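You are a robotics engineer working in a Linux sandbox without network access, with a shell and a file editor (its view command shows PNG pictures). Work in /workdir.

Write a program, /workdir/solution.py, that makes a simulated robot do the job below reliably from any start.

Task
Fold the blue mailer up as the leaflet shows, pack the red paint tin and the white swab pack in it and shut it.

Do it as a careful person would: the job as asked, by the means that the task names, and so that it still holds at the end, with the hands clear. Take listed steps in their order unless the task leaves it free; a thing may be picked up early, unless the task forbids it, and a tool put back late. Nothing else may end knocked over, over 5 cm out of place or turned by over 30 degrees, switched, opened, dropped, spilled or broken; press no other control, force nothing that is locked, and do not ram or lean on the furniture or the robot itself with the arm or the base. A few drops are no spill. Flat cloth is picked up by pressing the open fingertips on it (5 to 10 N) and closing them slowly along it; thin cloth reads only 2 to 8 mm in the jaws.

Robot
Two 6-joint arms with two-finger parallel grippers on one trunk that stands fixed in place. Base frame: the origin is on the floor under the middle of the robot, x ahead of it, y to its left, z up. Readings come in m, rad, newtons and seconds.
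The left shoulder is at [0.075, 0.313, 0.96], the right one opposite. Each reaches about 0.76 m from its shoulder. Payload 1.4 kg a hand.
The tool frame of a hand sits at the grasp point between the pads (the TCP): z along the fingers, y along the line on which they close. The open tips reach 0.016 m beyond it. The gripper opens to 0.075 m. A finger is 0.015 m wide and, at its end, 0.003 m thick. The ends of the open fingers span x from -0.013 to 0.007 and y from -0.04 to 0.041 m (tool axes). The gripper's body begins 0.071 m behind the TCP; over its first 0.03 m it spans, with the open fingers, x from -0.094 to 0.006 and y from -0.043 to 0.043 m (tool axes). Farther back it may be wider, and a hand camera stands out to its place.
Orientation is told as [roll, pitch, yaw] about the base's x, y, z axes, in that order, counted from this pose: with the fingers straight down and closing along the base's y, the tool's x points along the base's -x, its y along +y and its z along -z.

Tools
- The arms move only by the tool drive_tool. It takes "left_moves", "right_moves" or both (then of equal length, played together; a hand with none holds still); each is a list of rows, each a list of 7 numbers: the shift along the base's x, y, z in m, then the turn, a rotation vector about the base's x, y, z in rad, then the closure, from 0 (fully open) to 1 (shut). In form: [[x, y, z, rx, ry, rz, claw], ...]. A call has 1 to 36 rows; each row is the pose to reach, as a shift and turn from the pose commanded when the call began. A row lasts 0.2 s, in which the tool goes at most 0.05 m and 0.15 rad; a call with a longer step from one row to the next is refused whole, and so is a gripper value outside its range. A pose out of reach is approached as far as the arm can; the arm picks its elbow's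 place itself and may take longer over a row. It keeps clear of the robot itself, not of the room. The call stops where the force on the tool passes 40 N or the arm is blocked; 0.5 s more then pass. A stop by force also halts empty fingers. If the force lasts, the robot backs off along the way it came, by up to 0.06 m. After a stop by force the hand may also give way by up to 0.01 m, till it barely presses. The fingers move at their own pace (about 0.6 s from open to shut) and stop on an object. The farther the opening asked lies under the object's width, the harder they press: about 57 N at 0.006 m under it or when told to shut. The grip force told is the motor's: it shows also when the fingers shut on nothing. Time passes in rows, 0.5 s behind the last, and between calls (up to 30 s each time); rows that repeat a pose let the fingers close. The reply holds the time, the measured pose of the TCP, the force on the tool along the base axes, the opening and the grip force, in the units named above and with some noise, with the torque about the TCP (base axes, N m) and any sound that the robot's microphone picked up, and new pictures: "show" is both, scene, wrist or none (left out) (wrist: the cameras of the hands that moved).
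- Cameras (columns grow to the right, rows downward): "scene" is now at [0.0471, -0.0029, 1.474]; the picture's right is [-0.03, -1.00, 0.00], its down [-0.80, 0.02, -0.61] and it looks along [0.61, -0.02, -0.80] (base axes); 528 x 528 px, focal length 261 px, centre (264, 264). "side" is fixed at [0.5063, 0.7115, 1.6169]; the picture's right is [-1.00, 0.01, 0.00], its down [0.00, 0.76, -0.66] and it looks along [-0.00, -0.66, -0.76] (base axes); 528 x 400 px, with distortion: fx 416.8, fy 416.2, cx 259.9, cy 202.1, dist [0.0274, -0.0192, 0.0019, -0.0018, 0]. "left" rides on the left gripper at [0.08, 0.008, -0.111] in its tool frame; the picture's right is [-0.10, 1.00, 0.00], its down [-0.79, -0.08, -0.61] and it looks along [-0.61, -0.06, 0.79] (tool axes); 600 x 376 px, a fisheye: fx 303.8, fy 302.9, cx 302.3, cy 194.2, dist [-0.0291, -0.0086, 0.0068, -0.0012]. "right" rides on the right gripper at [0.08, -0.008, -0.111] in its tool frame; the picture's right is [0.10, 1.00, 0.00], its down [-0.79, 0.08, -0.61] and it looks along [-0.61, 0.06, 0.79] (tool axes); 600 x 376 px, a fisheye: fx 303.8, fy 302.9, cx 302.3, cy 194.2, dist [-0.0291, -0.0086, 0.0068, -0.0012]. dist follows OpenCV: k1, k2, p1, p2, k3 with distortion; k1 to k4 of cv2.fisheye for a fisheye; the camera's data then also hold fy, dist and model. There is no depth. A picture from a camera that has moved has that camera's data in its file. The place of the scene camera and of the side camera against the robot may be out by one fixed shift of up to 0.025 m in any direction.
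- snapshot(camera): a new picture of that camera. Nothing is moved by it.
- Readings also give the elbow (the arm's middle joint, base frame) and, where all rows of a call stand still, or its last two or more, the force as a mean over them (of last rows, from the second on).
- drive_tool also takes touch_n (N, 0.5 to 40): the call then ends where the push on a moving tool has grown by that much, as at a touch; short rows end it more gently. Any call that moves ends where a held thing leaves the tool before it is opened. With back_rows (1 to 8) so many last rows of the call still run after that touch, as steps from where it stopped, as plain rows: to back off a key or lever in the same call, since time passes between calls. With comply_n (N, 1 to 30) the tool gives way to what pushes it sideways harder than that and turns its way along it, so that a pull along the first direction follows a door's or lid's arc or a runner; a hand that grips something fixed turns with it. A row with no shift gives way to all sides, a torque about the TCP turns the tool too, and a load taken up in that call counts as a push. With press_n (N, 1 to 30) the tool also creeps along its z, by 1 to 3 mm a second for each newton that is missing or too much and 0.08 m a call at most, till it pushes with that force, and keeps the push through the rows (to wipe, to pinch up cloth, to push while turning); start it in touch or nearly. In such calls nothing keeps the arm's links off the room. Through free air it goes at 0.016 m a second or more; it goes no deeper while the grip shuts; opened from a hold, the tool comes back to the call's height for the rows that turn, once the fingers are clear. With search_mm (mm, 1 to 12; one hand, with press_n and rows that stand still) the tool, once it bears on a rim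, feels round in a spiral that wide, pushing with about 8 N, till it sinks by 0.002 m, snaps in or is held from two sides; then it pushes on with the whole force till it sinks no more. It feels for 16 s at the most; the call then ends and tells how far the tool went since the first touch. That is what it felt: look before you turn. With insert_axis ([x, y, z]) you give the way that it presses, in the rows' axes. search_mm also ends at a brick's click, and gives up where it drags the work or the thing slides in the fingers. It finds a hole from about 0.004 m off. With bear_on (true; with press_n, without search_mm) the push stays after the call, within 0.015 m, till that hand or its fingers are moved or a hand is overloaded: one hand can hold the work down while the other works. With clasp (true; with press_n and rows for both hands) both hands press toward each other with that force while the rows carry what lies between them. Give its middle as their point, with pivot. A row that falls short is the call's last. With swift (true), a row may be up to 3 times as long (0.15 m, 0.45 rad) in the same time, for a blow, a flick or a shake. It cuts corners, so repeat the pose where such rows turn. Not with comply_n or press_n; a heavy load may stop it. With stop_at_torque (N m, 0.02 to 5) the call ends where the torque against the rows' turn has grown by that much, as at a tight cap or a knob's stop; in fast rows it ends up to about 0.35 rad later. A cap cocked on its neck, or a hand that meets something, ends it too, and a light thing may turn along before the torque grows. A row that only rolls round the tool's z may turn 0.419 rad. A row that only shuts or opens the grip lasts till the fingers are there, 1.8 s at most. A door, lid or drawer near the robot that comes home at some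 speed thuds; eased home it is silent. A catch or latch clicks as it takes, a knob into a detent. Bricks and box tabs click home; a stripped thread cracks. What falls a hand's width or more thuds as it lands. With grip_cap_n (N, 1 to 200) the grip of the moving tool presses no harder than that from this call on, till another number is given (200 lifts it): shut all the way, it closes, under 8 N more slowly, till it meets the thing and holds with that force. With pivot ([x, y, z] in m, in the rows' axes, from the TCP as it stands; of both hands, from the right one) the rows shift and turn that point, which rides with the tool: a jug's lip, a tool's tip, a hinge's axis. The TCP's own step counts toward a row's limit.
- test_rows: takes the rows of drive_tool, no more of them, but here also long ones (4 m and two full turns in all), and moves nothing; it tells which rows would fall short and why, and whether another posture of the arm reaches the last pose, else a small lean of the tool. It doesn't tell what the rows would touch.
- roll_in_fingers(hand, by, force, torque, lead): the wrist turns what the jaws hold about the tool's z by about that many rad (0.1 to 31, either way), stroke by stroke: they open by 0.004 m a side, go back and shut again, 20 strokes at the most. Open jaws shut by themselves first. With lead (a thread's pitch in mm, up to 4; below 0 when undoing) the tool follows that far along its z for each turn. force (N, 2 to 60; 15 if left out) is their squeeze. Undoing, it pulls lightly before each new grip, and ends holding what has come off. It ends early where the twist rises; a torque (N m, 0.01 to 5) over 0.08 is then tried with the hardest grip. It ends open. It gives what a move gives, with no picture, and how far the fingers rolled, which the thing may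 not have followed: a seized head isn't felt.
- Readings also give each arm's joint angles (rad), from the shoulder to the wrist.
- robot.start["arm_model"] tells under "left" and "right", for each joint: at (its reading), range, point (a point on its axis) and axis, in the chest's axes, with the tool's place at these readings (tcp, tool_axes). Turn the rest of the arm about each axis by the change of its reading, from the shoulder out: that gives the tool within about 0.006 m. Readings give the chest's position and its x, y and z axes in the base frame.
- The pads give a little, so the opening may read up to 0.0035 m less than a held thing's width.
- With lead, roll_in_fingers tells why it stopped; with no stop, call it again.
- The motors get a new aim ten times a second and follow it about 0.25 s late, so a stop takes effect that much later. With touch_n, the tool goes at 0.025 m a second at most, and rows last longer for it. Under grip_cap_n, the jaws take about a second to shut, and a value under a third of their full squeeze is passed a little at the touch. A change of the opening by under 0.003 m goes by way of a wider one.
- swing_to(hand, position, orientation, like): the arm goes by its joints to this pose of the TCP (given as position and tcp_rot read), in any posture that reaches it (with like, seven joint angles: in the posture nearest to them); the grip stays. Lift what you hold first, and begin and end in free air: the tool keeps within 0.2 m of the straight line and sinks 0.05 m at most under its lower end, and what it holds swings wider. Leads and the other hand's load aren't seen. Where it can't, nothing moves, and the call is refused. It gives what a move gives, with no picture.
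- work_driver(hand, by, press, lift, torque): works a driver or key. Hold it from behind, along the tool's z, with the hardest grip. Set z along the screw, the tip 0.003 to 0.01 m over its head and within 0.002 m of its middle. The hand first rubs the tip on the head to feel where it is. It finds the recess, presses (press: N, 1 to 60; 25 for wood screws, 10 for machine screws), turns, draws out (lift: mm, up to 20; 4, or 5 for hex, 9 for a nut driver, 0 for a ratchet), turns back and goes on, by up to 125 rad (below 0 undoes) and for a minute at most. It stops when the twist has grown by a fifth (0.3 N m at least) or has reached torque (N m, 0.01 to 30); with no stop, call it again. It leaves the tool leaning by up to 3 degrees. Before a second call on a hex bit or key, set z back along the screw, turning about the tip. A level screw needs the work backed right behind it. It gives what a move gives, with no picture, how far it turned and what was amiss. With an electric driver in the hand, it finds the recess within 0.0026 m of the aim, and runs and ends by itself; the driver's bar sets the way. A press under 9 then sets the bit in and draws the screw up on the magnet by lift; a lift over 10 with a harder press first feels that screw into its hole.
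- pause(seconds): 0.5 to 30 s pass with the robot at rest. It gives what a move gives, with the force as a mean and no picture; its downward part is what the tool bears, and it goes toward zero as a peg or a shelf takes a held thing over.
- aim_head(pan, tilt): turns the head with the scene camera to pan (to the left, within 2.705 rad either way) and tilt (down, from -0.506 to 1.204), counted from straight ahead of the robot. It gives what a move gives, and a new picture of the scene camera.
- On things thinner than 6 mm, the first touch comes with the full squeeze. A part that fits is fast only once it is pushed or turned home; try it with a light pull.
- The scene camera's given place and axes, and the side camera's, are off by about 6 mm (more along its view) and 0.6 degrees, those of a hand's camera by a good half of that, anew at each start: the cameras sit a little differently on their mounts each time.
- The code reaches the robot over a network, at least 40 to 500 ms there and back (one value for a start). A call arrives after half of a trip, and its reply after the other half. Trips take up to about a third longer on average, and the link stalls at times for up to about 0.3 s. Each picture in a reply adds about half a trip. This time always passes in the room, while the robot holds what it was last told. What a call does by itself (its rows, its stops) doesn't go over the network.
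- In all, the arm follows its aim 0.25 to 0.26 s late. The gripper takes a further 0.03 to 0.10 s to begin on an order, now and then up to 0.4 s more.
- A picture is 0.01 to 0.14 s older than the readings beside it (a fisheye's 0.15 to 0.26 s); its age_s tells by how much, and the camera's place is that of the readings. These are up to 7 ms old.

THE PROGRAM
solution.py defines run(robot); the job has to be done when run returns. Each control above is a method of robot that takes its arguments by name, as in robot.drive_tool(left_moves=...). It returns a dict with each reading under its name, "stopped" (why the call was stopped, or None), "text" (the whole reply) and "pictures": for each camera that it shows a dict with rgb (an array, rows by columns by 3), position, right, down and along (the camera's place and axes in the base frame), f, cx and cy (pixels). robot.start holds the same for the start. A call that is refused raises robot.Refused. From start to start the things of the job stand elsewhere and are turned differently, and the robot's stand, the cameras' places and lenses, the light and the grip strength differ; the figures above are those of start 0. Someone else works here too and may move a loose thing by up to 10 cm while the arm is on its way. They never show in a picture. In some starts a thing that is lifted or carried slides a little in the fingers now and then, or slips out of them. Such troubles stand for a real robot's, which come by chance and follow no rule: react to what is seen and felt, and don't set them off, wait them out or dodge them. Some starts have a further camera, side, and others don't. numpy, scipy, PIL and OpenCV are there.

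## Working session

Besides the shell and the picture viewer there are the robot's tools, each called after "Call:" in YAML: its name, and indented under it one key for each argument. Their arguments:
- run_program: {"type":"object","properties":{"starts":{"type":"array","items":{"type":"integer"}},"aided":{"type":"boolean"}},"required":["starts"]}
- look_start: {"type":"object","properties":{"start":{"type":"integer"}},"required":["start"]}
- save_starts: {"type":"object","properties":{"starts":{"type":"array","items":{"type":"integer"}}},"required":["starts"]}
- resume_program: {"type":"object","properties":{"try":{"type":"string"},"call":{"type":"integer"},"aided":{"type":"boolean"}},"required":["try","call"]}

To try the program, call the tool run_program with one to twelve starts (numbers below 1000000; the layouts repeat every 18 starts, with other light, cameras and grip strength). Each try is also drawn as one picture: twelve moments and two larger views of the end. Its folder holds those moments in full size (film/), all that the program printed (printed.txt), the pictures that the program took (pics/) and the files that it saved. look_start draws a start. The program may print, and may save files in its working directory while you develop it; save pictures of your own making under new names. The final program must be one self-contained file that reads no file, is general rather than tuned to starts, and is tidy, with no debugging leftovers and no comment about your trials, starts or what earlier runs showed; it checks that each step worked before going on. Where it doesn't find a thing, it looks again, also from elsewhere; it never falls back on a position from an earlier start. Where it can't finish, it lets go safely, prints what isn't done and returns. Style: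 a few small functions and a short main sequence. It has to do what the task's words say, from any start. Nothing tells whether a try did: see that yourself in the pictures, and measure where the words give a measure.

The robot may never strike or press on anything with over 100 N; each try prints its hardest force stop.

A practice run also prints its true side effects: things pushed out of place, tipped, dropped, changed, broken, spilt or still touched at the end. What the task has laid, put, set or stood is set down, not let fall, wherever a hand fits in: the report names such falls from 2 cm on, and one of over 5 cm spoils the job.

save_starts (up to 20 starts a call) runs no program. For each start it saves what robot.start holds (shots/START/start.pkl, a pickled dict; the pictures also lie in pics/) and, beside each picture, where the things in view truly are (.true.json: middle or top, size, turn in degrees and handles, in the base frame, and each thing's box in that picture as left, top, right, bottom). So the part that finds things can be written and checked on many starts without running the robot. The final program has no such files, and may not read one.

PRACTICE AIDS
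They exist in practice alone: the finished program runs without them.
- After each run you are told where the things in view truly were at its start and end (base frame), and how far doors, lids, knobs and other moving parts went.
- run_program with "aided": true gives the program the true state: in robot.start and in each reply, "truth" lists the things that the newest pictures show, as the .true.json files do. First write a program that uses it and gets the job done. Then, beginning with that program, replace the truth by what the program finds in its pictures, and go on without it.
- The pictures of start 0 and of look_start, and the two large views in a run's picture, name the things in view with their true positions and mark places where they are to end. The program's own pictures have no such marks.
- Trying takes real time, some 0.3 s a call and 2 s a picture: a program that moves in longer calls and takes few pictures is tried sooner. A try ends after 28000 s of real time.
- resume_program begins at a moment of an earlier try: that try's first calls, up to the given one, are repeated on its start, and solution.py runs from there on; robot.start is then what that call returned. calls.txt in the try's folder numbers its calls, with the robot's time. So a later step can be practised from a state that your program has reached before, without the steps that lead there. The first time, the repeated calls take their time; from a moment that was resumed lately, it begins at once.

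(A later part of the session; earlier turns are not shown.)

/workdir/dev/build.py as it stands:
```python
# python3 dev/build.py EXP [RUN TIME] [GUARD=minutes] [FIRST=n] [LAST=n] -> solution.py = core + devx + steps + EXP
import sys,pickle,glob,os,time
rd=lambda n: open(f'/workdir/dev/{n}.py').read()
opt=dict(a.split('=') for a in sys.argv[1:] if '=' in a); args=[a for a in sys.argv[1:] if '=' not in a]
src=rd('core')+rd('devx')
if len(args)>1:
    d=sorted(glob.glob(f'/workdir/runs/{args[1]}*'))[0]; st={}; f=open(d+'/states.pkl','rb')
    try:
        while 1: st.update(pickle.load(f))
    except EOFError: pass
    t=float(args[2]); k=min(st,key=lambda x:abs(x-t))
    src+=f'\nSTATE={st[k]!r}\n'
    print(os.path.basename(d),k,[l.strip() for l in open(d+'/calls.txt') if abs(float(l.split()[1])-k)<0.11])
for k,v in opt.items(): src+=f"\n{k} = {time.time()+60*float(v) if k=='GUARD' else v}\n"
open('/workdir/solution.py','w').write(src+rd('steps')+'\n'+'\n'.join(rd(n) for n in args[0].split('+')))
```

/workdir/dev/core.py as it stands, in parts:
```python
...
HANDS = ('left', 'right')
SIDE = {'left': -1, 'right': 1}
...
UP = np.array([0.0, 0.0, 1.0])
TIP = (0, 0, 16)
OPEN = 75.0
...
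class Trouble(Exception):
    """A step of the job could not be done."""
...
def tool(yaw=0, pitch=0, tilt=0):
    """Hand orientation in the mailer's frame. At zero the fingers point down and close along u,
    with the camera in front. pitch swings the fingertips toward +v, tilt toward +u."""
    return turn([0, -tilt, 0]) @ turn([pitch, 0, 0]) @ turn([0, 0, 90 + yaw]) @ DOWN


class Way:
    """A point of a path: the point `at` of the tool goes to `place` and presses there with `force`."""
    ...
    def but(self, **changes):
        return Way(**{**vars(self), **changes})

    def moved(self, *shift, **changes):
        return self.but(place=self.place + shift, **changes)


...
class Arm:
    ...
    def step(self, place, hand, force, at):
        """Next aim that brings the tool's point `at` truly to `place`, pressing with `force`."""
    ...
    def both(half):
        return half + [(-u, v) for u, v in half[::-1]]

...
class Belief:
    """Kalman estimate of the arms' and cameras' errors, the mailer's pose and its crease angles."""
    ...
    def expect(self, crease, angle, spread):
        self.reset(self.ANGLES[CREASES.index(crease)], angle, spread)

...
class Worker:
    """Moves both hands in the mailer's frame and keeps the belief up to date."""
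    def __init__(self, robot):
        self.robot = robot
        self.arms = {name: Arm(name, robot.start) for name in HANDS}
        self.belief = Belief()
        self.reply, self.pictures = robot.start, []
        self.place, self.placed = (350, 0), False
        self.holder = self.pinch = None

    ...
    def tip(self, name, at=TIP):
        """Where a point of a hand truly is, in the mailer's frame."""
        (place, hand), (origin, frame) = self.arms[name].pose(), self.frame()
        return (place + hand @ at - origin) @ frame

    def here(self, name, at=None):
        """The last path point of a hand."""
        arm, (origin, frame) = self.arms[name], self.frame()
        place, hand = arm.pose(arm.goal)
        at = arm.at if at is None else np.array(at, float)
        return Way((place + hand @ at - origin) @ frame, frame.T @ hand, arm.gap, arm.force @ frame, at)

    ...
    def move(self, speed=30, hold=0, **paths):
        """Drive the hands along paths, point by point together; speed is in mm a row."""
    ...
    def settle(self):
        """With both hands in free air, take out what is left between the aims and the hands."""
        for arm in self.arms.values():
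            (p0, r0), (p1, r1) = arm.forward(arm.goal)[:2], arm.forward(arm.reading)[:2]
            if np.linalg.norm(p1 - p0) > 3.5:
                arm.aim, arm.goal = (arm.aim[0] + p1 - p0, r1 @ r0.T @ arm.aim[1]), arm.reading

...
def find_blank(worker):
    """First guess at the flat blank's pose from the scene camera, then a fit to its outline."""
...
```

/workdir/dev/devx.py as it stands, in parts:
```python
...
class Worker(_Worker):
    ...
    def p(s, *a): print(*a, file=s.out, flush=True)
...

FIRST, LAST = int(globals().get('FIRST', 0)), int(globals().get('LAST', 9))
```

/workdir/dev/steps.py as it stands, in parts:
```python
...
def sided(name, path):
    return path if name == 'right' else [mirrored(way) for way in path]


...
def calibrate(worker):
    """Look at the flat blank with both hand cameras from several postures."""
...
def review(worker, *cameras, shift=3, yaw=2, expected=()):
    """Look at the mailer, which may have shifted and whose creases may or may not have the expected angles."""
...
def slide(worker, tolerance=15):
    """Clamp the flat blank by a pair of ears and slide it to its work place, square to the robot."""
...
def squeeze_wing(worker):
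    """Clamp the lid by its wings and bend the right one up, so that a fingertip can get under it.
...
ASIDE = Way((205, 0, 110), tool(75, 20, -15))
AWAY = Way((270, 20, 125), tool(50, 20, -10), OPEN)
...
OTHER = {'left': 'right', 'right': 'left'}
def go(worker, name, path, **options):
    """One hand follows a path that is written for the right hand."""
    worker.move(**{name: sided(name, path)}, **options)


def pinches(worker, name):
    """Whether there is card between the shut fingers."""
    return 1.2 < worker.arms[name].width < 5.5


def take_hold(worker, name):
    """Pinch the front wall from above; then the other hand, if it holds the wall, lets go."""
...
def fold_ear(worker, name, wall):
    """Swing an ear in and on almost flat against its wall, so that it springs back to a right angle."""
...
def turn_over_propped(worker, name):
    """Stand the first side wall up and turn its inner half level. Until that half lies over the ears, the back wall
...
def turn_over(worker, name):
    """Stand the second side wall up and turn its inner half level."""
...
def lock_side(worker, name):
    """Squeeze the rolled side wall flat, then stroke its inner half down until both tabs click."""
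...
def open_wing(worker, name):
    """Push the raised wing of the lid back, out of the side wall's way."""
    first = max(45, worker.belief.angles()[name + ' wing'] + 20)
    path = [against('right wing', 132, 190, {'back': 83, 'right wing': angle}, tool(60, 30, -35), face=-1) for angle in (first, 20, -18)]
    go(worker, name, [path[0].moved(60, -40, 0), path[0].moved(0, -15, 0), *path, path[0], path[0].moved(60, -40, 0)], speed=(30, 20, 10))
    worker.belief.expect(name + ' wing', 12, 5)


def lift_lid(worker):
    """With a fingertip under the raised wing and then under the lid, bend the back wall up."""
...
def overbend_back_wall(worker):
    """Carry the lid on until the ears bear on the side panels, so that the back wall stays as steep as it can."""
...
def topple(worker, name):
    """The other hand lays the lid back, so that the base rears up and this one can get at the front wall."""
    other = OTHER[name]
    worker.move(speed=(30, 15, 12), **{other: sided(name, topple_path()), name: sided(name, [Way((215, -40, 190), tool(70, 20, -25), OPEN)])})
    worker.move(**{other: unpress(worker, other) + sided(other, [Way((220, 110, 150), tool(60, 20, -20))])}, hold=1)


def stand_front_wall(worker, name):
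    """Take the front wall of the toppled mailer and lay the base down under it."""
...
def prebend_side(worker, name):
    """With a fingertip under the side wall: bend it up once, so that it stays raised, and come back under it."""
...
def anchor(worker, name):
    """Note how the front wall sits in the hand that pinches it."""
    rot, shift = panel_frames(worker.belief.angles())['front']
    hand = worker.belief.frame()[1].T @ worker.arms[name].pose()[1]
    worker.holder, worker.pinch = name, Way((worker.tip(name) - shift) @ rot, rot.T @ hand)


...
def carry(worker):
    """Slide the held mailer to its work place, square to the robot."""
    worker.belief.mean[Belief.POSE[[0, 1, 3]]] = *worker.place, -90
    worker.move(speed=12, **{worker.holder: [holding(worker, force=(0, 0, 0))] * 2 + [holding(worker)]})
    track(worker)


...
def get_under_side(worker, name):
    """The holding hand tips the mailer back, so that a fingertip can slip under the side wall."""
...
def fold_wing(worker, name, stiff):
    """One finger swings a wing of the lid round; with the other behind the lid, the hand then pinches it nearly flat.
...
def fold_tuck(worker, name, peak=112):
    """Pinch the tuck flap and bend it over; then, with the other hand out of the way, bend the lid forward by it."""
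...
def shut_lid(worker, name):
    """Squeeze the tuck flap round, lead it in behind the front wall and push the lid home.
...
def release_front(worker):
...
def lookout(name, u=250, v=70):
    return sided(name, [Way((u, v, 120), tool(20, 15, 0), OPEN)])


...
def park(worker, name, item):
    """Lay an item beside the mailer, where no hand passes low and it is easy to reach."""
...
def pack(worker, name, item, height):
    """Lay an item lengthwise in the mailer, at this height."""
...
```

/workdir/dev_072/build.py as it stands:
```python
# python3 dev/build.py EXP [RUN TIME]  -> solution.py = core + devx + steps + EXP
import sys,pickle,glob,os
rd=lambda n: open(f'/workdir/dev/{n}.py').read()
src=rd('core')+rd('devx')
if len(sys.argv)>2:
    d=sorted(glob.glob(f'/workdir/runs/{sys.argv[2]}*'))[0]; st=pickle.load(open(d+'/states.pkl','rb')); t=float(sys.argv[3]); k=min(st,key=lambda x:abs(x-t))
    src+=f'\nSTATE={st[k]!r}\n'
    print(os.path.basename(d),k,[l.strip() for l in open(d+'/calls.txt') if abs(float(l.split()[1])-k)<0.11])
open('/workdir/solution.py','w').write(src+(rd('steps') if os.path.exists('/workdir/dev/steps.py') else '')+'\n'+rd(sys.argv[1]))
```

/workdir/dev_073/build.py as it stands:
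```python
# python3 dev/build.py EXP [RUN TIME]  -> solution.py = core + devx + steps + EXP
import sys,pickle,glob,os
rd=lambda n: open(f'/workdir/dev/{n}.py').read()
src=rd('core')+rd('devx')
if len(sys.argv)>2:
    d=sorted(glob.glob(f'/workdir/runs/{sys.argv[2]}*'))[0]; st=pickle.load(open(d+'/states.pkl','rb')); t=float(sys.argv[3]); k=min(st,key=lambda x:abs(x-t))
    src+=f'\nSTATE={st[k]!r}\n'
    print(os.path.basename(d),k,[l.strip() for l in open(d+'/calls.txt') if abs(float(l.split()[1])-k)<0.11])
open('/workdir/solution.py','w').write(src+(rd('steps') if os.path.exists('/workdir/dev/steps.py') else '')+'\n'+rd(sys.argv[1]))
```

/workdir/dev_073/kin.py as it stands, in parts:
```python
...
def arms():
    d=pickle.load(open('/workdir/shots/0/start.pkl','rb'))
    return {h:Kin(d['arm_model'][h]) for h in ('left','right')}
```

```bash
cd /workdir; cat > dev/main.py <<'EOF'

# ---------------------------------------------------------------- main sequence

PACKING = (('left', 'tin', 3), ('right', 'swab pack', 22))


def withdraw(worker):
    """Let go of the mailer, draw both hands back along their fingers and put them aside."""
    for name in sorted(HANDS, key=lambda name: name == worker.holder):
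        way = worker.here(name, TIP)
        way = way.but(place=worker.tip(name), force=np.zeros(3), gap=worker.arms[name].width + 20 * pinches(worker, name))
        back = way.moved(*(10 * UP - 70 * way.hand[:, 2]))
        for path in ([way], [back, back.moved(SIDE[name] * 60, 0, 20)], sided(name, [ASIDE])):
            try:
                worker.move(speed=15, hold=1, grip_cap_n=200, **{name: path})
            except Mishap:
                continue
    worker.holder = None
    worker.settle()


def attempt(worker, failure, step, *args):
    """Make a step again until it has worked."""
    for _ in range(3):
        try:
            if step(worker, *args):
                return
            worker.p('AGAIN', failure)
        except Mishap as mishap:
            worker.p('MISHAP', mishap)
            withdraw(worker)
            angles = worker.belief.angles()
            review(worker, *HANDS, shift=10, yaw=5, expected={crease: angles[crease] for crease in worker.loose})
    raise Trouble(failure)


def hold_by(worker, name):
    """This hand takes the mailer by its front wall and brings it to the work place."""
    if worker.holder != name:
        take_hold(worker, name)
        review(worker, OTHER[name])
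        anchor(worker, name)
        carry(worker)


def lay_out(worker):
    if not find_blank(worker):
        raise Trouble('the mailer is not to be seen')
    x, y = worker.belief.mean[Belief.POSE[:2]]
    worker.place = np.clip(350, x - 70, x), np.clip(y, -115, 0)
    worker.move(**both([Way((200, 10, 215), tool(20, 10, 0), OPEN)]))
    calibrate(worker)
    for name, item, _ in PACKING:
        park(worker, name, item)
        worker.move(**{name: lookout(name, 190, 80)}, hold=1)
    review(worker, *HANDS)


def raise_wing(worker):
    worker.loose = ['right wing']
    slide(worker)
    squeeze_wing(worker)
    slide(worker, 40)
    return worker.belief.angles()['right wing'] > 5


def raise_back_wall(worker):
    worker.loose = ['back', 'right wing']
    if worker.belief.angles()['back'] < 15:
        attempt(worker, "the lid's wing is not raised", raise_wing)
        lift_lid(worker)
    overbend_back_wall(worker)
    return review(worker, *HANDS, shift=5, expected={'back': 65, 'right wing': 22})['back'] > 48


def raise_front_wall(worker):
    worker.loose = ['back', 'base', 'front']
    if worker.belief.angles()['base'] < 40:
        topple(worker, 'left')
        if review(worker, *HANDS, shift=6, yaw=3, expected={'back': 62, 'base': 62})['base'] < 40:
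            return False
    stand_front_wall(worker, 'left')
    worker.place = max(350, worker.place[0]), worker.place[1]
    carry(worker)
    go(worker, 'right', [ASIDE], hold=1)
    review(worker, 'right', shift=0, yaw=0, expected={'back': 60})
    return True


def fold_ears(worker, name):
    ears = {wall: f'{name} {wall} ear' for wall in ('back', 'front')}
    worker.loose = ['back', 'front', *ears.values()]
    hold_by(worker, OTHER[name])
    due = [wall for wall, ear in ears.items() if worker.belief.angles()[ear] < 70]
    for wall in due:
        fold_ear(worker, name, wall)
    worker.belief.expect('back', worker.belief.angles()['back'], 5)
    angles = review(worker, name, shift=4, expected={ears[wall]: 88 for wall in due})
    anchor(worker, worker.holder)
    carry(worker)
    return all(angles[ear] > 70 for ear in ears.values())


def roll_side(worker, name, first):
    worker.loose = ['back', 'front', name + ' outer']
    hold_by(worker, OTHER[name])
    if worker.belief.angles()[name + ' wing'] > 15:
        open_wing(worker, name)
    get_under_side(worker, name)
    if first:
        prebend_side(worker, name)
        turn_over_propped(worker, name)
    else:
        turn_over(worker, name)
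    if not lock_side(worker, name) and not worker.dry:
        raise Trouble(f'the {name} side wall is not locked')
    for crease, angle in (('outer', 90), ('top', 80), ('inner', 99), ('front ear', 90), ('back ear', 90)):
        worker.belief.expect(f'{name} {crease}', angle, 0.05 if 'ear' in crease else 2)
    worker.belief.expect('back', 86, 4)
    review(worker, name, yaw=1)
    return True


def pack_items(worker):
    worker.loose = []
    x, y = worker.place
    worker.place = max(380, x), min(0, y + 50)
    if worker.holder:
        carry(worker)
        release_front(worker)
    review(worker, *HANDS, yaw=1)
    worker.move(**both([AWAY]))
    for name, item, height in PACKING:
        pack(worker, name, item, height)
    review(worker, *HANDS, yaw=1)
    return True


def fold_lid_wing(worker, name, stiff):
    worker.loose = ['lid', name + ' wing']
    hold_by(worker, OTHER[name])
    fold_wing(worker, name, stiff)
    return review(worker, name, shift=0, yaw=0, expected={name + ' wing': 88})[name + ' wing'] > 65


def fold_tuck_flap(worker):
    worker.loose = ['lid', 'tuck']
    hold_by(worker, 'right')
    fold_tuck(worker, 'left')
    review(worker, 'left', shift=5)
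    return True


def shut(worker):
    shut_lid(worker, 'right')
    review(worker, *HANDS, shift=5)
    return True


STEPS = (('the back wall is not raised', raise_back_wall),
         ('the front wall is not raised', raise_front_wall),
         ('the right ears are not folded in', fold_ears, 'right'),
         ('the left ears are not folded in', fold_ears, 'left'),
         ('the left side wall is not locked', roll_side, 'left', True),
         ('the right side wall is not locked', roll_side, 'right', False),
         ('the things are not packed', pack_items),
         ("the lid's right wing is not folded", fold_lid_wing, 'right', False),
         ("the lid's left wing is not folded", fold_lid_wing, 'left', True),
         ('the tuck flap is not folded', fold_tuck_flap),
         ('the lid is not shut', shut))


def run(robot):
    worker = Worker(robot)
    try:
        if not FIRST: lay_out(worker)
        for failure, *step in STEPS[max(0, FIRST - 1):LAST]:
            worker.p('==', step[0].__name__, *step[1:])
            attempt(worker, failure, *step)
    except Trouble as trouble:
        worker.p('TROUBLE', trouble)
        print('Not done:', trouble)
EOF
sed -i "s/int(globals().get('LAST', 9))/int(globals().get('LAST', 99))/" dev/devx.py
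sed -i "s/self.holder = self.pinch = None/self.holder = self.pinch = None\n        self.loose = []/" dev/core.py
python3 dev/build.py main; for s in 10 15; do python3 dev/dry.py $s c > /tmp/dry$s.txt 2>&1 & done; wait; cut -c1-200 /tmp/dry10.txt | tail -120
```

```text
leg 250 {'r': [62, -63, 43], 'l': [-210, -30, 27]} {'left outer': 20, 'left top': 0} [l tip/left inner -8]
leg 283 {'l': [-114, 15, 102], 'r': [62, -63, 43]} {'left outer': 85, 'left top': 0} [l finger/left wing -5] [l tip/left wing -4]
leg 286 {'l': [-79, 7, 110], 'r': [62, -63, 43]} {'left outer': 91, 'left top': 25} [l finger/left wing -4]
leg 287 {'l': [-71, 9, 103], 'r': [62, -63, 43]} {'left outer': 91, 'left top': 40} [l finger/left wing -6]
leg 288 {'l': [-69, 10, 92], 'r': [62, -63, 43]} {'left outer': 91, 'left top': 55} [l finger/left wing -6]
leg 289 {'l': [-71, 10, 81], 'r': [62, -63, 43]} {'left outer': 91, 'left top': 72} [l finger/left wing -5]
leg 290 {'l': [-74, 10, 73], 'r': [62, -63, 43]} {'left outer': 91, 'left top': 90} [l finger/left wing -4]
leg 291 {'l': [-73, 14, 72], 'r': [62, -63, 43]} {'left outer': 91, 'left top': 94} [l finger/left wing -4]
leg 293 {'l': [-68, 0, 66], 'r': [62, -63, 43]} {'left outer': 91, 'left top': 100} [l finger/lid -3] [l finger/left wing -3] [l body/lid 3] [l body/tuck 3]
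leg 294 {'l': [-58, -5, 56], 'r': [62, -63, 43]} {} [l tip/left inner -11] [l body/lid 5] [l body/tuck 5] [l finger/left inner -13] [l body/left inner -9]
leg 295 {'l': [-62, -5, 46], 'r': [62, -63, 43]} {} [l body/left inner -13]
leg 296 {'l': [-68, -5, 32], 'r': [62, -63, 43]} {} [l body/left inner -13] [l finger/left inner -2]
leg 297 {'l': [-76, -5, 28], 'r': [62, -63, 43]} {} [l finger/left inner -2] [l body/left inner -8] [l cam/left inner 5]
leg 298 {'l': [-83, -5, 27], 'r': [62, -63, 43]} {} [l finger/left inner -3] [l body/left inner -8] [l cam/left inner 5]
leg 299 {'l': [-94, -5, 29], 'r': [62, -63, 43]} {} [l tip/left front ear -6] [l tip/left back ear -4] [l tip/left outer -3] [l finger/left front ear -9] [l finger/left outer -7] [l finger/left top -8
leg 300 {'l': [-94, -5, 29], 'r': [62, -63, 43]} {} [l tip/left front ear -6] [l tip/left back ear -4] [l tip/left outer -3] [l finger/left front ear -9] [l finger/left outer -7] [l finger/left top -8
leg 301 {'l': [-94, -5, 29], 'r': [62, -63, 43]} {} [l tip/left front ear -6] [l tip/left back ear -4] [l tip/left outer -3] [l finger/left front ear -9] [l finger/left outer -7] [l finger/left top -8
leg 302 {'l': [-94, -5, 14], 'r': [62, -63, 43]} {} [l tip/left front ear -6] [l tip/left back ear -6] [l tip/left outer -4] [l finger/left front ear -13] [l finger/left outer -13] [l finger/left top 
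leg 303 {'l': [-94, -5, 22], 'r': [62, -63, 43]} {} [l tip/left front ear -6] [l tip/left back ear -6] [l tip/left outer -3] [l finger/left front ear -12] [l finger/left back ear -7] [l finger/left ou
leg 304 {'l': [-85, -5, 24], 'r': [62, -63, 43]} {} [l tip/left front ear -13] [l tip/left back ear -13] [l finger/left front ear -8] [l body/left inner -13] [l cam/left inner 1]
leg 305 {'l': [-94, -5, 29], 'r': [62, -63, 43]} {} [l tip/left front ear -6] [l tip/left back ear -4] [l tip/left outer -3] [l finger/left front ear -9] [l finger/left outer -7] [l finger/left top -8
leg 306 {'l': [-94, -5, 29], 'r': [62, -63, 43]} {} [l tip/left front ear -6] [l tip/left back ear -4] [l tip/left outer -3] [l finger/left front ear -9] [l finger/left outer -7] [l finger/left top -8
leg 307 {'l': [-94, -5, 29], 'r': [62, -63, 43]} {} [l tip/left front ear -6] [l tip/left back ear -4] [l tip/left outer -3] [l finger/left front ear -9] [l finger/left outer -7] [l finger/left top -8
leg 308 {'l': [-94, -5, 14], 'r': [62, -63, 43]} {} [l tip/left front ear -6] [l tip/left back ear -6] [l tip/left outer -4] [l finger/left front ear -13] [l finger/left outer -13] [l finger/left top 
leg 309 {'l': [-94, -5, 22], 'r': [62, -63, 43]} {} [l tip/left front ear -6] [l tip/left back ear -6] [l tip/left outer -3] [l finger/left front ear -13] [l finger/left back ear -7] [l finger/left ou
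leg 310 {'l': [-85, -5, 24], 'r': [62, -63, 43]} {} [l tip/left front ear -13] [l tip/left back ear -13] [l finger/left front ear -8] [l body/left inner -13] [l cam/left inner 1]
leg 311 {'l': [-94, -5, 29], 'r': [62, -63, 43]} {} [l tip/left front ear -6] [l tip/left back ear -4] [l tip/left outer -3] [l finger/left front ear -9] [l finger/left outer -7] [l finger/left top -8
leg 312 {'l': [-94, -5, 29], 'r': [62, -63, 43]} {} [l tip/left front ear -6] [l tip/left back ear -4] [l tip/left outer -3] [l finger/left front ear -9] [l finger/left outer -7] [l finger/left top -8
leg 313 {'l': [-94, -5, 29], 'r': [62, -63, 43]} {} [l tip/left front ear -6] [l tip/left back ear -4] [l tip/left outer -3] [l finger/left front ear -9] [l finger/left outer -7] [l finger/left top -8
leg 314 {'l': [-94, -5, 14], 'r': [62, -63, 43]} {} [l tip/left front ear -6] [l tip/left back ear -6] [l tip/left outer -4] [l finger/left front ear -13] [l finger/left outer -13] [l finger/left top 
leg 315 {'l': [-94, -5, 22], 'r': [62, -63, 43]} {} [l tip/left front ear -6] [l tip/left back ear -6] [l tip/left outer -3] [l finger/left front ear -13] [l finger/left back ear -7] [l finger/left ou
leg 316 {'l': [-85, -5, 24], 'r': [62, -63, 43]} {} [l tip/left front ear -13] [l tip/left back ear -13] [l finger/left front ear -8] [l body/left inner -13] [l cam/left inner 1]
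leg 317 {'l': [-80, -5, 30], 'r': [62, -63, 43]} {} [l body/left inner -13]
leg 318 {'l': [-80, -5, 90], 'r': [62, -63, 43]} {} [l body/left inner -13]
leg 319 {'l': [-205, 0, 110], 'r': [62, -63, 43]} {} [l finger/left inner -3]
== roll_side right False
leg 338 {'r': [257, -52, 48]} {} [r plate 11]
leg 339 {'l': [-62, -46, 83], 'r': [257, -52, 38]} {} [r plate 11]
leg 340 {'r': [247, -47, 8]} {} [r plate 13]
leg 342 {'l': [-62, -62, 43], 'r': [210, -30, 27]} {'right outer': 20, 'right top': 0} [r tip/right inner -8]
leg 358 {'r': [58, -5, 56], 'l': [-62, -62, 43]} {} [r tip/right outer -4] [r tip/right top -4]
leg 363 {'r': [94, -5, 29], 'l': [-62, -62, 43]} {} [r tip/right front ear -6] [r finger/right front ear -9]
leg 364 {'r': [94, -5, 29], 'l': [-62, -62, 43]} {} [r tip/right front ear -6] [r finger/right front ear -9]
leg 365 {'r': [94, -5, 29], 'l': [-62, -62, 43]} {} [r tip/right front ear -6] [r finger/right front ear -9]
leg 366 {'r': [94, -5, 14], 'l': [-62, -62, 43]} {} [r tip/right front ear -6] [r tip/right back ear -6] [r finger/right front ear -13] [r finger/right back ear -7]
leg 367 {'r': [94, -5, 22], 'l': [-62, -62, 43]} {} [r tip/right front ear -6] [r tip/right back ear -6] [r finger/right front ear -12] [r finger/right back ear -6]
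leg 368 {'r': [85, -5, 24], 'l': [-62, -62, 43]} {} [r tip/right front ear -13] [r tip/right back ear -8] [r finger/right front ear -8]
leg 369 {'r': [94, -5, 29], 'l': [-62, -62, 43]} {} [r tip/right front ear -6] [r finger/right front ear -9]
leg 370 {'r': [94, -5, 29], 'l': [-62, -62, 43]} {} [r tip/right front ear -6] [r finger/right front ear -9]
leg 371 {'r': [94, -5, 29], 'l': [-62, -62, 43]} {} [r tip/right front ear -6] [r finger/right front ear -9]
leg 372 {'r': [94, -5, 14], 'l': [-62, -62, 43]} {} [r tip/right front ear -6] [r tip/right back ear -6] [r finger/right front ear -13] [r finger/right back ear -7]
leg 373 {'r': [94, -5, 22], 'l': [-62, -62, 43]} {} [r tip/right front ear -6] [r tip/right back ear -6] [r finger/right front ear -13] [r finger/right back ear -7]
leg 374 {'r': [85, -5, 24], 'l': [-62, -62, 43]} {} [r tip/right front ear -13] [r tip/right back ear -8] [r finger/right front ear -8]
leg 375 {'r': [94, -5, 29], 'l': [-62, -62, 43]} {} [r tip/right front ear -6] [r finger/right front ear -9]
leg 376 {'r': [94, -5, 29], 'l': [-62, -62, 43]} {} [r tip/right front ear -6] [r finger/right front ear -9]
leg 377 {'r': [94, -5, 29], 'l': [-62, -62, 43]} {} [r tip/right front ear -6] [r finger/right front ear -9]
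leg 378 {'r': [94, -5, 14], 'l': [-62, -62, 43]} {} [r tip/right front ear -6] [r tip/right back ear -6] [r finger/right front ear -13] [r finger/right back ear -7]
leg 379 {'r': [94, -5, 22], 'l': [-62, -62, 43]} {} [r tip/right front ear -6] [r tip/right back ear -6] [r finger/right front ear -13] [r finger/right back ear -7]
leg 380 {'r': [85, -5, 24], 'l': [-62, -62, 43]} {} [r tip/right front ear -13] [r tip/right back ear -8] [r finger/right front ear -8]
== pack_items
== fold_lid_wing right False
leg 436 {'r': [132, 52, 138], 'l': [-62, -62, 43]} {'right wing': 15, 'lid': 2} [r tip/right wing -3]
leg 437 {'r': [128, 37, 137], 'l': [-62, -62, 43]} {'right wing': 30, 'lid': 5} [r tip/right wing -6]
leg 438 {'r': [121, 27, 136], 'l': [-62, -62, 43]} {'right wing': 45, 'lid': 6} [r tip/right wing -6]
leg 439 {'r': [112, 19, 136], 'l': [-62, -62, 43]} {'right wing': 60, 'lid': 6} [r tip/right wing -6]
leg 440 {'r': [98, 13, 136], 'l': [-62, -62, 43]} {'right wing': 80, 'lid': 6} [r tip/right wing -5]
leg 441 {'r': [82, 13, 136], 'l': [-62, -62, 43]} {'right wing': 100, 'lid': 5} [r tip/right wing -3]
leg 443 {'r': [60, 23, 138], 'l': [-62, -62, 43]} {'right wing': 130, 'lid': 3} [r tip/right wing -13]
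leg 444 {'r': [51, 32, 138], 'l': [-62, -62, 43]} {'right wing': 145, 'lid': 2} [r tip/right wing -13] [r finger/lid -5] [r finger/tuck -6] [r finger/right wing -4] [r tip/lid -5]
leg 445 {'r': [45, 41, 138], 'l': [-62, -62, 43]} {'right wing': 158, 'lid': 2} [r tip/lid -5] [r tip/right wing -13] [r finger/lid -5] [r finger/tuck -6] [r finger/right wing -13]
leg 446 {'r': [42, 50, 138], 'l': [-62, -62, 43]} {'right wing': 170, 'lid': 2} [r tip/lid -5] [r tip/right wing -11] [r finger/lid -5] [r finger/tuck -6] [r finger/right wing -13]
leg 447 {'r': [42, -4, 138]} {} [r finger/lid -2] [r finger/tuck -4] [r finger/right wing -11]
leg 448 {'r': [122, -4, 153]} {} [r finger/tuck -2]
== fold_lid_wing left True
leg 465 {'l': [-132, 36, 135], 'r': [62, -62, 43]} {'left wing': 15, 'lid': 15} [r body/right wing 5]
leg 466 {'l': [-128, 21, 129], 'r': [62, -62, 43]} {'left wing': 30, 'lid': 19} [r body/right wing 2]
leg 467 {'l': [-121, 13, 128], 'r': [62, -62, 43]} {'left wing': 45, 'lid': 18} [r body/right wing 2]
leg 468 {'l': [-112, 7, 127], 'r': [62, -62, 43]} {'left wing': 60, 'lid': 16} [r body/right wing 3]
leg 470 {'l': [-82, 8, 132], 'r': [62, -62, 43]} {'left wing': 100, 'lid': 9} [l tip/left wing -3]
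leg 471 {'l': [-71, 14, 135], 'r': [62, -62, 43]} {'left wing': 115, 'lid': 6} [l tip/left wing -4]
leg 472 {'l': [-60, 22, 137], 'r': [62, -62, 43]} {'left wing': 130, 'lid': 4} [l tip/left wing -12]
leg 473 {'l': [-51, 32, 138], 'r': [62, -62, 43]} {'left wing': 145, 'lid': 2} [l tip/left wing -13] [l finger/left wing -13]
leg 474 {'l': [-45, 41, 138], 'r': [62, -62, 43]} {'left wing': 158, 'lid': 2} [l tip/left wing -13] [l finger/left wing -13]
leg 475 {'l': [-42, 50, 138], 'r': [62, -62, 43]} {'left wing': 170, 'lid': 2} [l tip/lid -10] [l tip/left wing -12] [l finger/lid -10] [l finger/tuck -6] [l finger/left wing -9]
leg 476 {'l': [-42, -4, 138]} {} [l finger/left wing -5]
== fold_tuck_flap
leg 482 {'l': [-55, 59, 181]} {'lid': 3, 'tuck': 0} [l tip/tuck -8] [l finger/tuck -9]
leg 483 {'l': [-55, 74, 181], 'r': [62, -62, 43]} {'lid': -4, 'tuck': 15} [l tip/tuck -8] [l finger/tuck -9]
leg 484 {'l': [-55, 83, 179], 'r': [62, -62, 43]} {'lid': -9, 'tuck': 31} [l tip/tuck -8] [l finger/tuck -9]
leg 485 {'l': [-55, 92, 177], 'r': [62, -62, 43]} {'lid': -14, 'tuck': 47} [l tip/tuck -8] [l finger/tuck -9]
leg 486 {'l': [-55, 101, 174], 'r': [62, -62, 43]} {'lid': -18, 'tuck': 64} [l tip/tuck -8] [l finger/tuck -9]
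leg 487 {'l': [-55, 110, 171], 'r': [62, -62, 43]} {'lid': -23, 'tuck': 80} [l tip/tuck -8] [l finger/tuck -9]
leg 488 {'l': [-55, 118, 166], 'r': [62, -62, 43]} {'lid': -28, 'tuck': 96} [l tip/tuck -8] [l finger/tuck -9]
leg 489 {'l': [-55, 126, 161], 'r': [62, -62, 43]} {'lid': -32, 'tuck': 112} [l tip/tuck -8] [l finger/tuck -9] [l finger/left wing -5]
leg 490 {'l': [-55, 108, 172], 'r': [62, -62, 43]} {'lid': -22, 'tuck': 90} [l tip/tuck -8] [l finger/tuck -9]
leg 491 {'l': [-55, 85, 179], 'r': [62, -62, 43]} {'lid': -10, 'tuck': 70} [l tip/tuck -8] [l finger/tuck -9]
leg 492 {'l': [-55, 65, 181], 'r': [62, -62, 43]} {'lid': 0, 'tuck': 62} [l tip/tuck -8] [l finger/tuck -9]
leg 499 {'l': [-55, 35, 179]} {'lid': 12, 'tuck': 56} [l tip/tuck -3]
leg 502 {'l': [-55, -21, 149]} {'lid': 44, 'tuck': 24} [l plate 7]
leg 503 {'l': [-55, -9, 160]} {'lid': 36, 'tuck': 36} [l plate 11]
leg 505 {'l': [-55, 27, 177]} {'lid': 16, 'tuck': 56} [l tip/tuck -3]
leg 506 {'l': [-55, 27, 177]} {'lid': 16, 'tuck': 56} [l tip/tuck -3]
== shut
leg 513 {'l': [0, 82, 50]} {} [l joint2 4]
leg 517 {'r': [0, 2, 193]} {'lid': 13, 'tuck': 54} [r tip/tuck -8]
leg 518 {'r': [0, -11, 176], 'l': [0, 67, 50]} {'lid': 18, 'tuck': 75, 'back': 90} [r tip/tuck -6]
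leg 521 {'r': [0, 21, 148], 'l': [0, 67, 50]} {'lid': 26, 'tuck': 116, 'back': 90} [r tip/tuck -4]
leg 522 {'r': [0, 10, 142], 'l': [0, 67, 50]} {'lid': 34, 'tuck': 116, 'back': 90} [r tip/tuck -4]
leg 523 {'r': [0, -2, 132], 'l': [0, 67, 50]} {'lid': 44, 'tuck': 116, 'back': 90} [r tip/tuck -4]
leg 524 {'r': [0, -15, 118], 'l': [0, 67, 50]} {'lid': 56, 'tuck': 116, 'back': 90} [r tip/tuck -3]
leg 525 {'r': [0, -24, 102], 'l': [0, 67, 50]} {'lid': 68, 'tuck': 116, 'back': 90} [r tip/tuck -12]
leg 526 {'r': [0, -24, 100], 'l': [0, 67, 50]} {'lid': 69, 'back': 90} [r tip/tuck -13]
leg 527 {'r': [0, -28, 91], 'l': [0, 67, 50]} {'lid': 75, 'back': 90} [r tip/tuck -13]
leg 528 {'r': [0, -30, 81], 'l': [0, 67, 50]} {'lid': 82, 'back': 90} [r tip/tuck -7] [r tip/lid -11]
leg 529 {'r': [0, -31, 65], 'l': [0, 67, 50]} {'lid': 92, 'back': 90} [r tip/lid -7]
leg 530 {'r': [0, -31, 65], 'l': [0, 67, 50]} {'lid': 92, 'back': 90} [r tip/lid -4]
leg 531 {'r': [0, -31, 65]} {'lid': 92} [r tip/lid -7] [r tip/tuck -4]
leg 532 {'r': [0, -31, 85]} {} [r tip/lid -6] [r tip/tuck -3] [r finger/lid -13] [r finger/tuck -13] [r body/tuck -13]
leg 533 {'r': [0, -31, 205]} {} [r finger/tuck -8] [r body/tuck -12]
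leg 535 {'l': [0, 82, 50]} {} [l joint2 4]
```

```bash
cd /workdir; tail -3 /tmp/dry15.txt | cut -c1-150; grep -c . /tmp/dry15.txt; grep -E 'MISS|TROUBLE|Error' /tmp/dry15.txt | cut -c1-150 | head
python3 dev/build.py main GUARD=36
```

```text
leg 532 {'r': [0, -31, 85]} {} [r tip/lid -6] [r tip/tuck -3] [r finger/lid -13] [r finger/tuck -13] [r body/tuck -13]
leg 533 {'r': [0, -31, 205]} {} [r finger/tuck -8] [r body/tuck -12]
leg 535 {'l': [0, 82, 50]} {} [l joint2 4]
178
```

Call:
run_program:
  starts: [8,14,0,1,4,5,7,9,11,13,15,16]
  aided: true

```text
start 8: the program ran to its end; ended at 314 s after 156 calls; force stops 0; side effects: kit box front is still touched; picture: runs/074_start8/film.png
truly, at the start (base frame, m): blue mailer middle [0.309, 0.053, 0.741], turned -67.0 degrees; red paint tin middle [0.378, 0.376, 0.749], turned 141.0 degrees; blue mailer inside top [0.313, 0.054, 0.743], turned -67.0 degrees; white swab pack middle [0.307, -0.279, 0.75], turned 136.0 degrees; blue mailer right front ear middle [0.274, -0.094, 0.741], turned to -0.0 degrees (shut 90.0, open 0.0); blue mailer front wall middle [0.225, 0.017, 0.741], turned to 0.0 degrees (shut 90.0, open 0.0); blue mailer right outer wall middle [0.361, -0.068, 0.741], turned to -0.0 degrees (shut 90.0, open 0.0); blue mailer right wall top middle [0.375, -0.1, 0.741], turned to 0.0 degrees (shut 90.0, open 0.0); blue mailer right inner wall middle [0.389, -0.133, 0.741], turned to 0.0 degrees (shut 90.0, open 0.0); blue mailer right back ear middle [0.44, -0.023, 0.741], turned to 0.0 degrees (shut 90.0, open 0.0); blue mailer back wall middle [0.393, 0.089, 0.741], turned to -0.0 degrees (shut 90.0, open 0.0); blue mailer left back ear middle [0.344, 0.2, 0.741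], turned to 0.0 degrees (shut 90.0, open 0.0); blue mailer left front ear middle [0.178, 0.128, 0.741], turned to -0.0 degrees (shut 90.0, open 0.0); blue mailer left wall top middle [0.243, 0.206, 0.741], turned to 0.0 degrees (shut 90.0, open 0.0); blue mailer left inner wall middle [0.229, 0.238, 0.741], turned to 0.0 degrees (shut 90.0, open 0.0); blue mailer left outer wall middle [0.257, 0.173, 0.741], turned to -0.0 degrees (shut 90.0, open 0.0)
truly, at the end (base frame, m): blue mailer middle [0.379, -0.023, 0.741], turned -96.0 degrees; red paint tin middle [0.432, 0.327, 0.749], turned 0.0 degrees; blue mailer inside top [0.383, -0.023, 0.743], turned -96.0 degrees; white swab pack middle [0.435, -0.319, 0.75], turned 179.0 degrees; blue mailer right front ear middle [0.333, -0.115, 0.775], turned to 85.6 degrees (shut 90.0, open 0.0); blue mailer front wall middle [0.317, -0.016, 0.774], turned to 83.7 degrees (shut 90.0, open 0.0); blue mailer left inner wall middle [0.395, 0.128, 0.83], turned to 1.4 degrees (shut 90.0, open 0.0); blue mailer right outer wall middle [0.366, -0.153, 0.742], turned to 0.3 degrees (shut 90.0, open 0.0); blue mailer left wall top middle [0.394, 0.116, 0.797], turned to 16.0 degrees (shut 90.0, open 0.0); blue mailer right back ear middle [0.416, -0.122, 0.781], turned to 88.8 degrees (shut 90.0, open 0.0); blue mailer right wall top middle [0.362, -0.188, 0.742], turned to 0.1 degrees (shut 90.0, open 0.0); blue mailer left outer wall middle [0.392, 0.095, 0.768], turned to 52.8 degrees (shut 90.0, open 0.0); blue mailer right inner wall middle [0.358, -0.224, 0.742], turned to 0.1 degrees (shut 90.0, open 0.0); blue mailer left front ear middle [0.353, 0.078, 0.775], turned to 85.3 degrees (shut 90.0, open 0.0); blue mailer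 back wall middle [0.451, -0.03, 0.772], turned to 66.9 degrees (shut 90.0, open 0.0); blue mailer left back ear middle [0.436, 0.067, 0.781], turned to 89.6 degrees (shut 90.0, open 0.0)
truly, parts that move: blue mailer right front ear turns from 90 (shut) to 0 (open) degrees: -0 at the start, -0 to 167.2 on the way, 85.6 at the end; blue mailer front wall turns from 90 (shut) to 0 (open) degrees: 0 at the start, 0 to 86.6 on the way, 83.7 at the end; blue mailer right outer wall turns from 90 (shut) to 0 (open) degrees: -0 at the start, -0 to 0.4 on the way, 0.3 at the end; blue mailer right wall top turns from 90 (shut) to 0 (open) degrees: 0 at the start, 0 to 0.2 on the way, 0.1 at the end; blue mailer right inner wall turns from 90 (shut) to 0 (open) degrees: 0 at the start, 0 to 0.2 on the way, 0.1 at the end; blue mailer right back ear turns from 90 (shut) to 0 (open) degrees: 0 at the start, -5.3 to 171.8 on the way, 88.8 at the end; blue mailer back wall turns from 90 (shut) to 0 (open) degrees: -0 at the start, -0 to 140.2 on the way, 66.9 at the end; blue mailer left back ear turns from 90 (shut) to 0 (open) degrees: 0 at the start, -6.2 to 171.8 on the way, 89.6 at the end
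Not done: the left side wall is not locked

start 14: the program ran to its end; ended at 392 s after 176 calls; force stops 0; side effects: kit box front is still touched; picture: runs/074_start14/film.png
truly, at the start (base frame, m): blue mailer middle [0.465, -0.042, 0.741], turned -116.0 degrees; red paint tin middle [0.669, 0.195, 0.749], turned 139.0 degrees; blue mailer inside top [0.469, -0.044, 0.743], turned -116.0 degrees; white swab pack middle [0.633, -0.44, 0.75], turned -149.0 degrees; blue mailer right inner wall middle [0.377, -0.224, 0.741], turned to 0.0 degrees (shut 90.0, open 0.0); blue mailer right wall top middle [0.392, -0.192, 0.741], turned to 0.0 degrees (shut 90.0, open 0.0); blue mailer right outer wall middle [0.408, -0.16, 0.741], turned to -0.0 degrees (shut 90.0, open 0.0); blue mailer left front ear middle [0.437, 0.106, 0.741], turned to -0.0 degrees (shut 90.0, open 0.0)
truly, at the end (base frame, m): blue mailer middle [0.408, -0.053, 0.741], turned -94.0 degrees; red paint tin middle [0.514, 0.278, 0.749], turned 179.0 degrees; blue mailer inside top [0.412, -0.053, 0.743], turned -94.0 degrees; white swab pack middle [0.502, -0.355, 0.75], turned 180.0 degrees; blue mailer right front ear middle [0.364, -0.145, 0.776], turned to 88.0 degrees (shut 90.0, open 0.0); blue mailer left inner wall middle [0.42, 0.095, 0.831], turned to 1.4 degrees (shut 90.0, open 0.0); blue mailer front wall middle [0.345, -0.048, 0.773], turned to 81.8 degrees (shut 90.0, open 0.0); blue mailer left wall top middle [0.419, 0.084, 0.798], turned to 16.2 degrees (shut 90.0, open 0.0); blue mailer right outer wall middle [0.398, -0.183, 0.742], turned to 0.1 degrees (shut 90.0, open 0.0); blue mailer right back ear middle [0.448, -0.151, 0.781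], turned to 90.8 degrees (shut 90.0, open 0.0); blue mailer right wall top middle [0.396, -0.219, 0.742], turned to 0.1 degrees (shut 90.0, open 0.0); blue mailer left outer wall middle [0.417, 0.064, 0.768], turned to 54.5 degrees (shut 90.0, open 0.0); blue mailer left front ear middle [0.378, 0.046, 0.776], turned to 87.3 degrees (shut 90.0, open 0.0); blue mailer left lid wing middle [0.524, 0.05, 0.855], turned to 1.2 degrees (shut 90.0, open 0.0); blue mailer right inner wall middle [0.393, -0.254, 0.742], turned to 0.1 degrees (shut 90.0, open 0.0); blue mailer left back ear middle [0.463, 0.037, 0.781], turned to 93.2 degrees (shut 90.0, open 0.0)
truly, parts that move: blue mailer right inner wall turns from 90 (shut) to 0 (open) degrees: 0 at the start, 0 to 0.2 on the way, 0.1 at the end; blue mailer right wall top turns from 90 (shut) to 0 (open) degrees: 0 at the start, 0 to 0.2 on the way, 0.1 at the end; blue mailer right outer wall turns from 90 (shut) to 0 (open) degrees: -0 at the start, -0 to 0.2 on the way, 0.1 at the end; blue mailer left front ear turns from 90 (shut) to 0 (open) degrees: -0 at the start, -0.6 to 164.8 on the way, 87.3 at the end; blue mailer right back ear turns from 90 (shut) to 0 (open) degrees: 0 at the start, -5.4 to 169.7 on the way, 90.8 at the end; blue mailer right front ear turns from 90 (shut) to 0 (open) degrees: -0 at the start, -1.2 to 165.7 on the way, 88 at the end; blue mailer left wall top turns from 90 (shut) to 0 (open) degrees: 0 at the start, 0 to 34.9 on the way, 16.2 at the end; blue mailer left outer wall turns from 90 (shut) to 0 (open) degrees: -0 at the start, -0.1 to 97 on the way, 54.5 at the end
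Not done: the left side wall is not locked

start 0: the program ran to its end; ended at 278 s after 149 calls; force stops 2, the hardest at 40 N; side effects: none; picture: runs/074_start0/film.png
truly, at the start (base frame, m): blue mailer middle [0.447, 0.069, 0.741], turned -67.0 degrees; red paint tin middle [0.642, 0.345, 0.749], turned -39.0 degrees; blue mailer inside top [0.451, 0.071, 0.743], turned -67.0 degrees; white swab pack middle [0.668, -0.35, 0.75], turned 31.0 degrees; blue mailer left inner wall middle [0.367, 0.254, 0.741], turned to 0.0 degrees (shut 90.0, open 0.0); blue mailer left wall top middle [0.381, 0.222, 0.741], turned to 0.0 degrees (shut 90.0, open 0.0); blue mailer left outer wall middle [0.395, 0.189, 0.741], turned to -0.0 degrees (shut 90.0, open 0.0); blue mailer left back ear middle [0.482, 0.216, 0.741], turned to 0.0 degrees (shut 90.0, open 0.0); blue mailer right front ear middle [0.413, -0.078, 0.741], turned to -0.0 degrees (shut 90.0, open 0.0)
truly, at the end (base frame, m): blue mailer middle [0.394, -0.002, 0.742], turned -87.0 degrees; red paint tin middle [0.489, 0.341, 0.749], turned 0.0 degrees; blue mailer inside top [0.398, -0.002, 0.743], turned -87.0 degrees; white swab pack middle [0.498, -0.318, 0.75], turned 1.0 degrees; blue mailer left inner wall middle [0.382, 0.2, 0.742], turned to -0.0 degrees (shut 90.0, open 0.0); blue mailer right inner wall middle [0.406, -0.204, 0.742], turned to 0.0 degrees (shut 90.0, open 0.0); blue mailer left wall top middle [0.384, 0.164, 0.742], turned to 1.0 degrees (shut 90.0, open 0.0); blue mailer right wall top middle [0.404, -0.169, 0.742], turned to -0.0 degrees (shut 90.0, open 0.0); blue mailer right front ear middle [0.34, -0.104, 0.782], turned to 82.8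 degrees (shut 90.0, open 0.0); blue mailer left outer wall middle [0.387, 0.129, 0.742], turned to -0.0 degrees (shut 90.0, open 0.0); blue mailer right outer wall middle [0.402, -0.133, 0.742], turned to 0.2 degrees (shut 90.0, open 0.0); blue mailer left front ear middle [0.308, 0.114, 0.765], turned to 1.0 degrees (shut 90.0, open 0.0); blue mailer left back ear middle [0.462, 0.123, 0.768], turned to 0.4 degrees (shut 90.0, open 0.0); blue mailer left lid wing middle [0.512, 0.116, 0.846], turned to 0.0 degrees (shut 90.0, open 0.0); blue mailer right back ear middle [0.453, -0.095, 0.782], turned to 87.8 degrees (shut 90.0, open 0.0); blue mailer right lid wing middle [0.516, -0.104, 0.851], turned to 24.6 degrees (shut 90.0, open 0.0)
truly, parts that move: blue mailer left inner wall turns from 90 (shut) to 0 (open) degrees: 0 at the start, 0 to 0 on the way, -0 at the end; blue mailer left wall top turns from 90 (shut) to 0 (open) degrees: 0 at the start, 0 to 1.5 on the way, 1 at the end; blue mailer left outer wall turns from 90 (shut) to 0 (open) degrees: -0 at the start, -0.1 to 0.9 on the way, -0 at the end; blue mailer left back ear turns from 90 (shut) to 0 (open) degrees: 0 at the start, -5 to 0.4 on the way, 0.4 at the end; blue mailer right front ear turns from 90 (shut) to 0 (open) degrees: -0 at the start, -1 to 165.5 on the way, 82.8 at the end; blue mailer left front ear turns from 90 (shut) to 0 (open) degrees: -0 at the start, -0 to 3.2 on the way, 1 at the end; blue mailer front wall turns from 90 (shut) to 0 (open) degrees: 0 at the start, -0.2 to 87.5 on the way, 48.1 at the end; blue mailer right inner wall turns from 90 (shut) to 0 (open) degrees: 0 at the start, 0 to 0 on the way, 0 at the end
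Not done: the left ears are not folded in

start 1: the program ran to its end; ended at 247 s after 134 calls; force stops 1, the hardest at 40 N; side effects: none; picture: runs/074_start1/film.png
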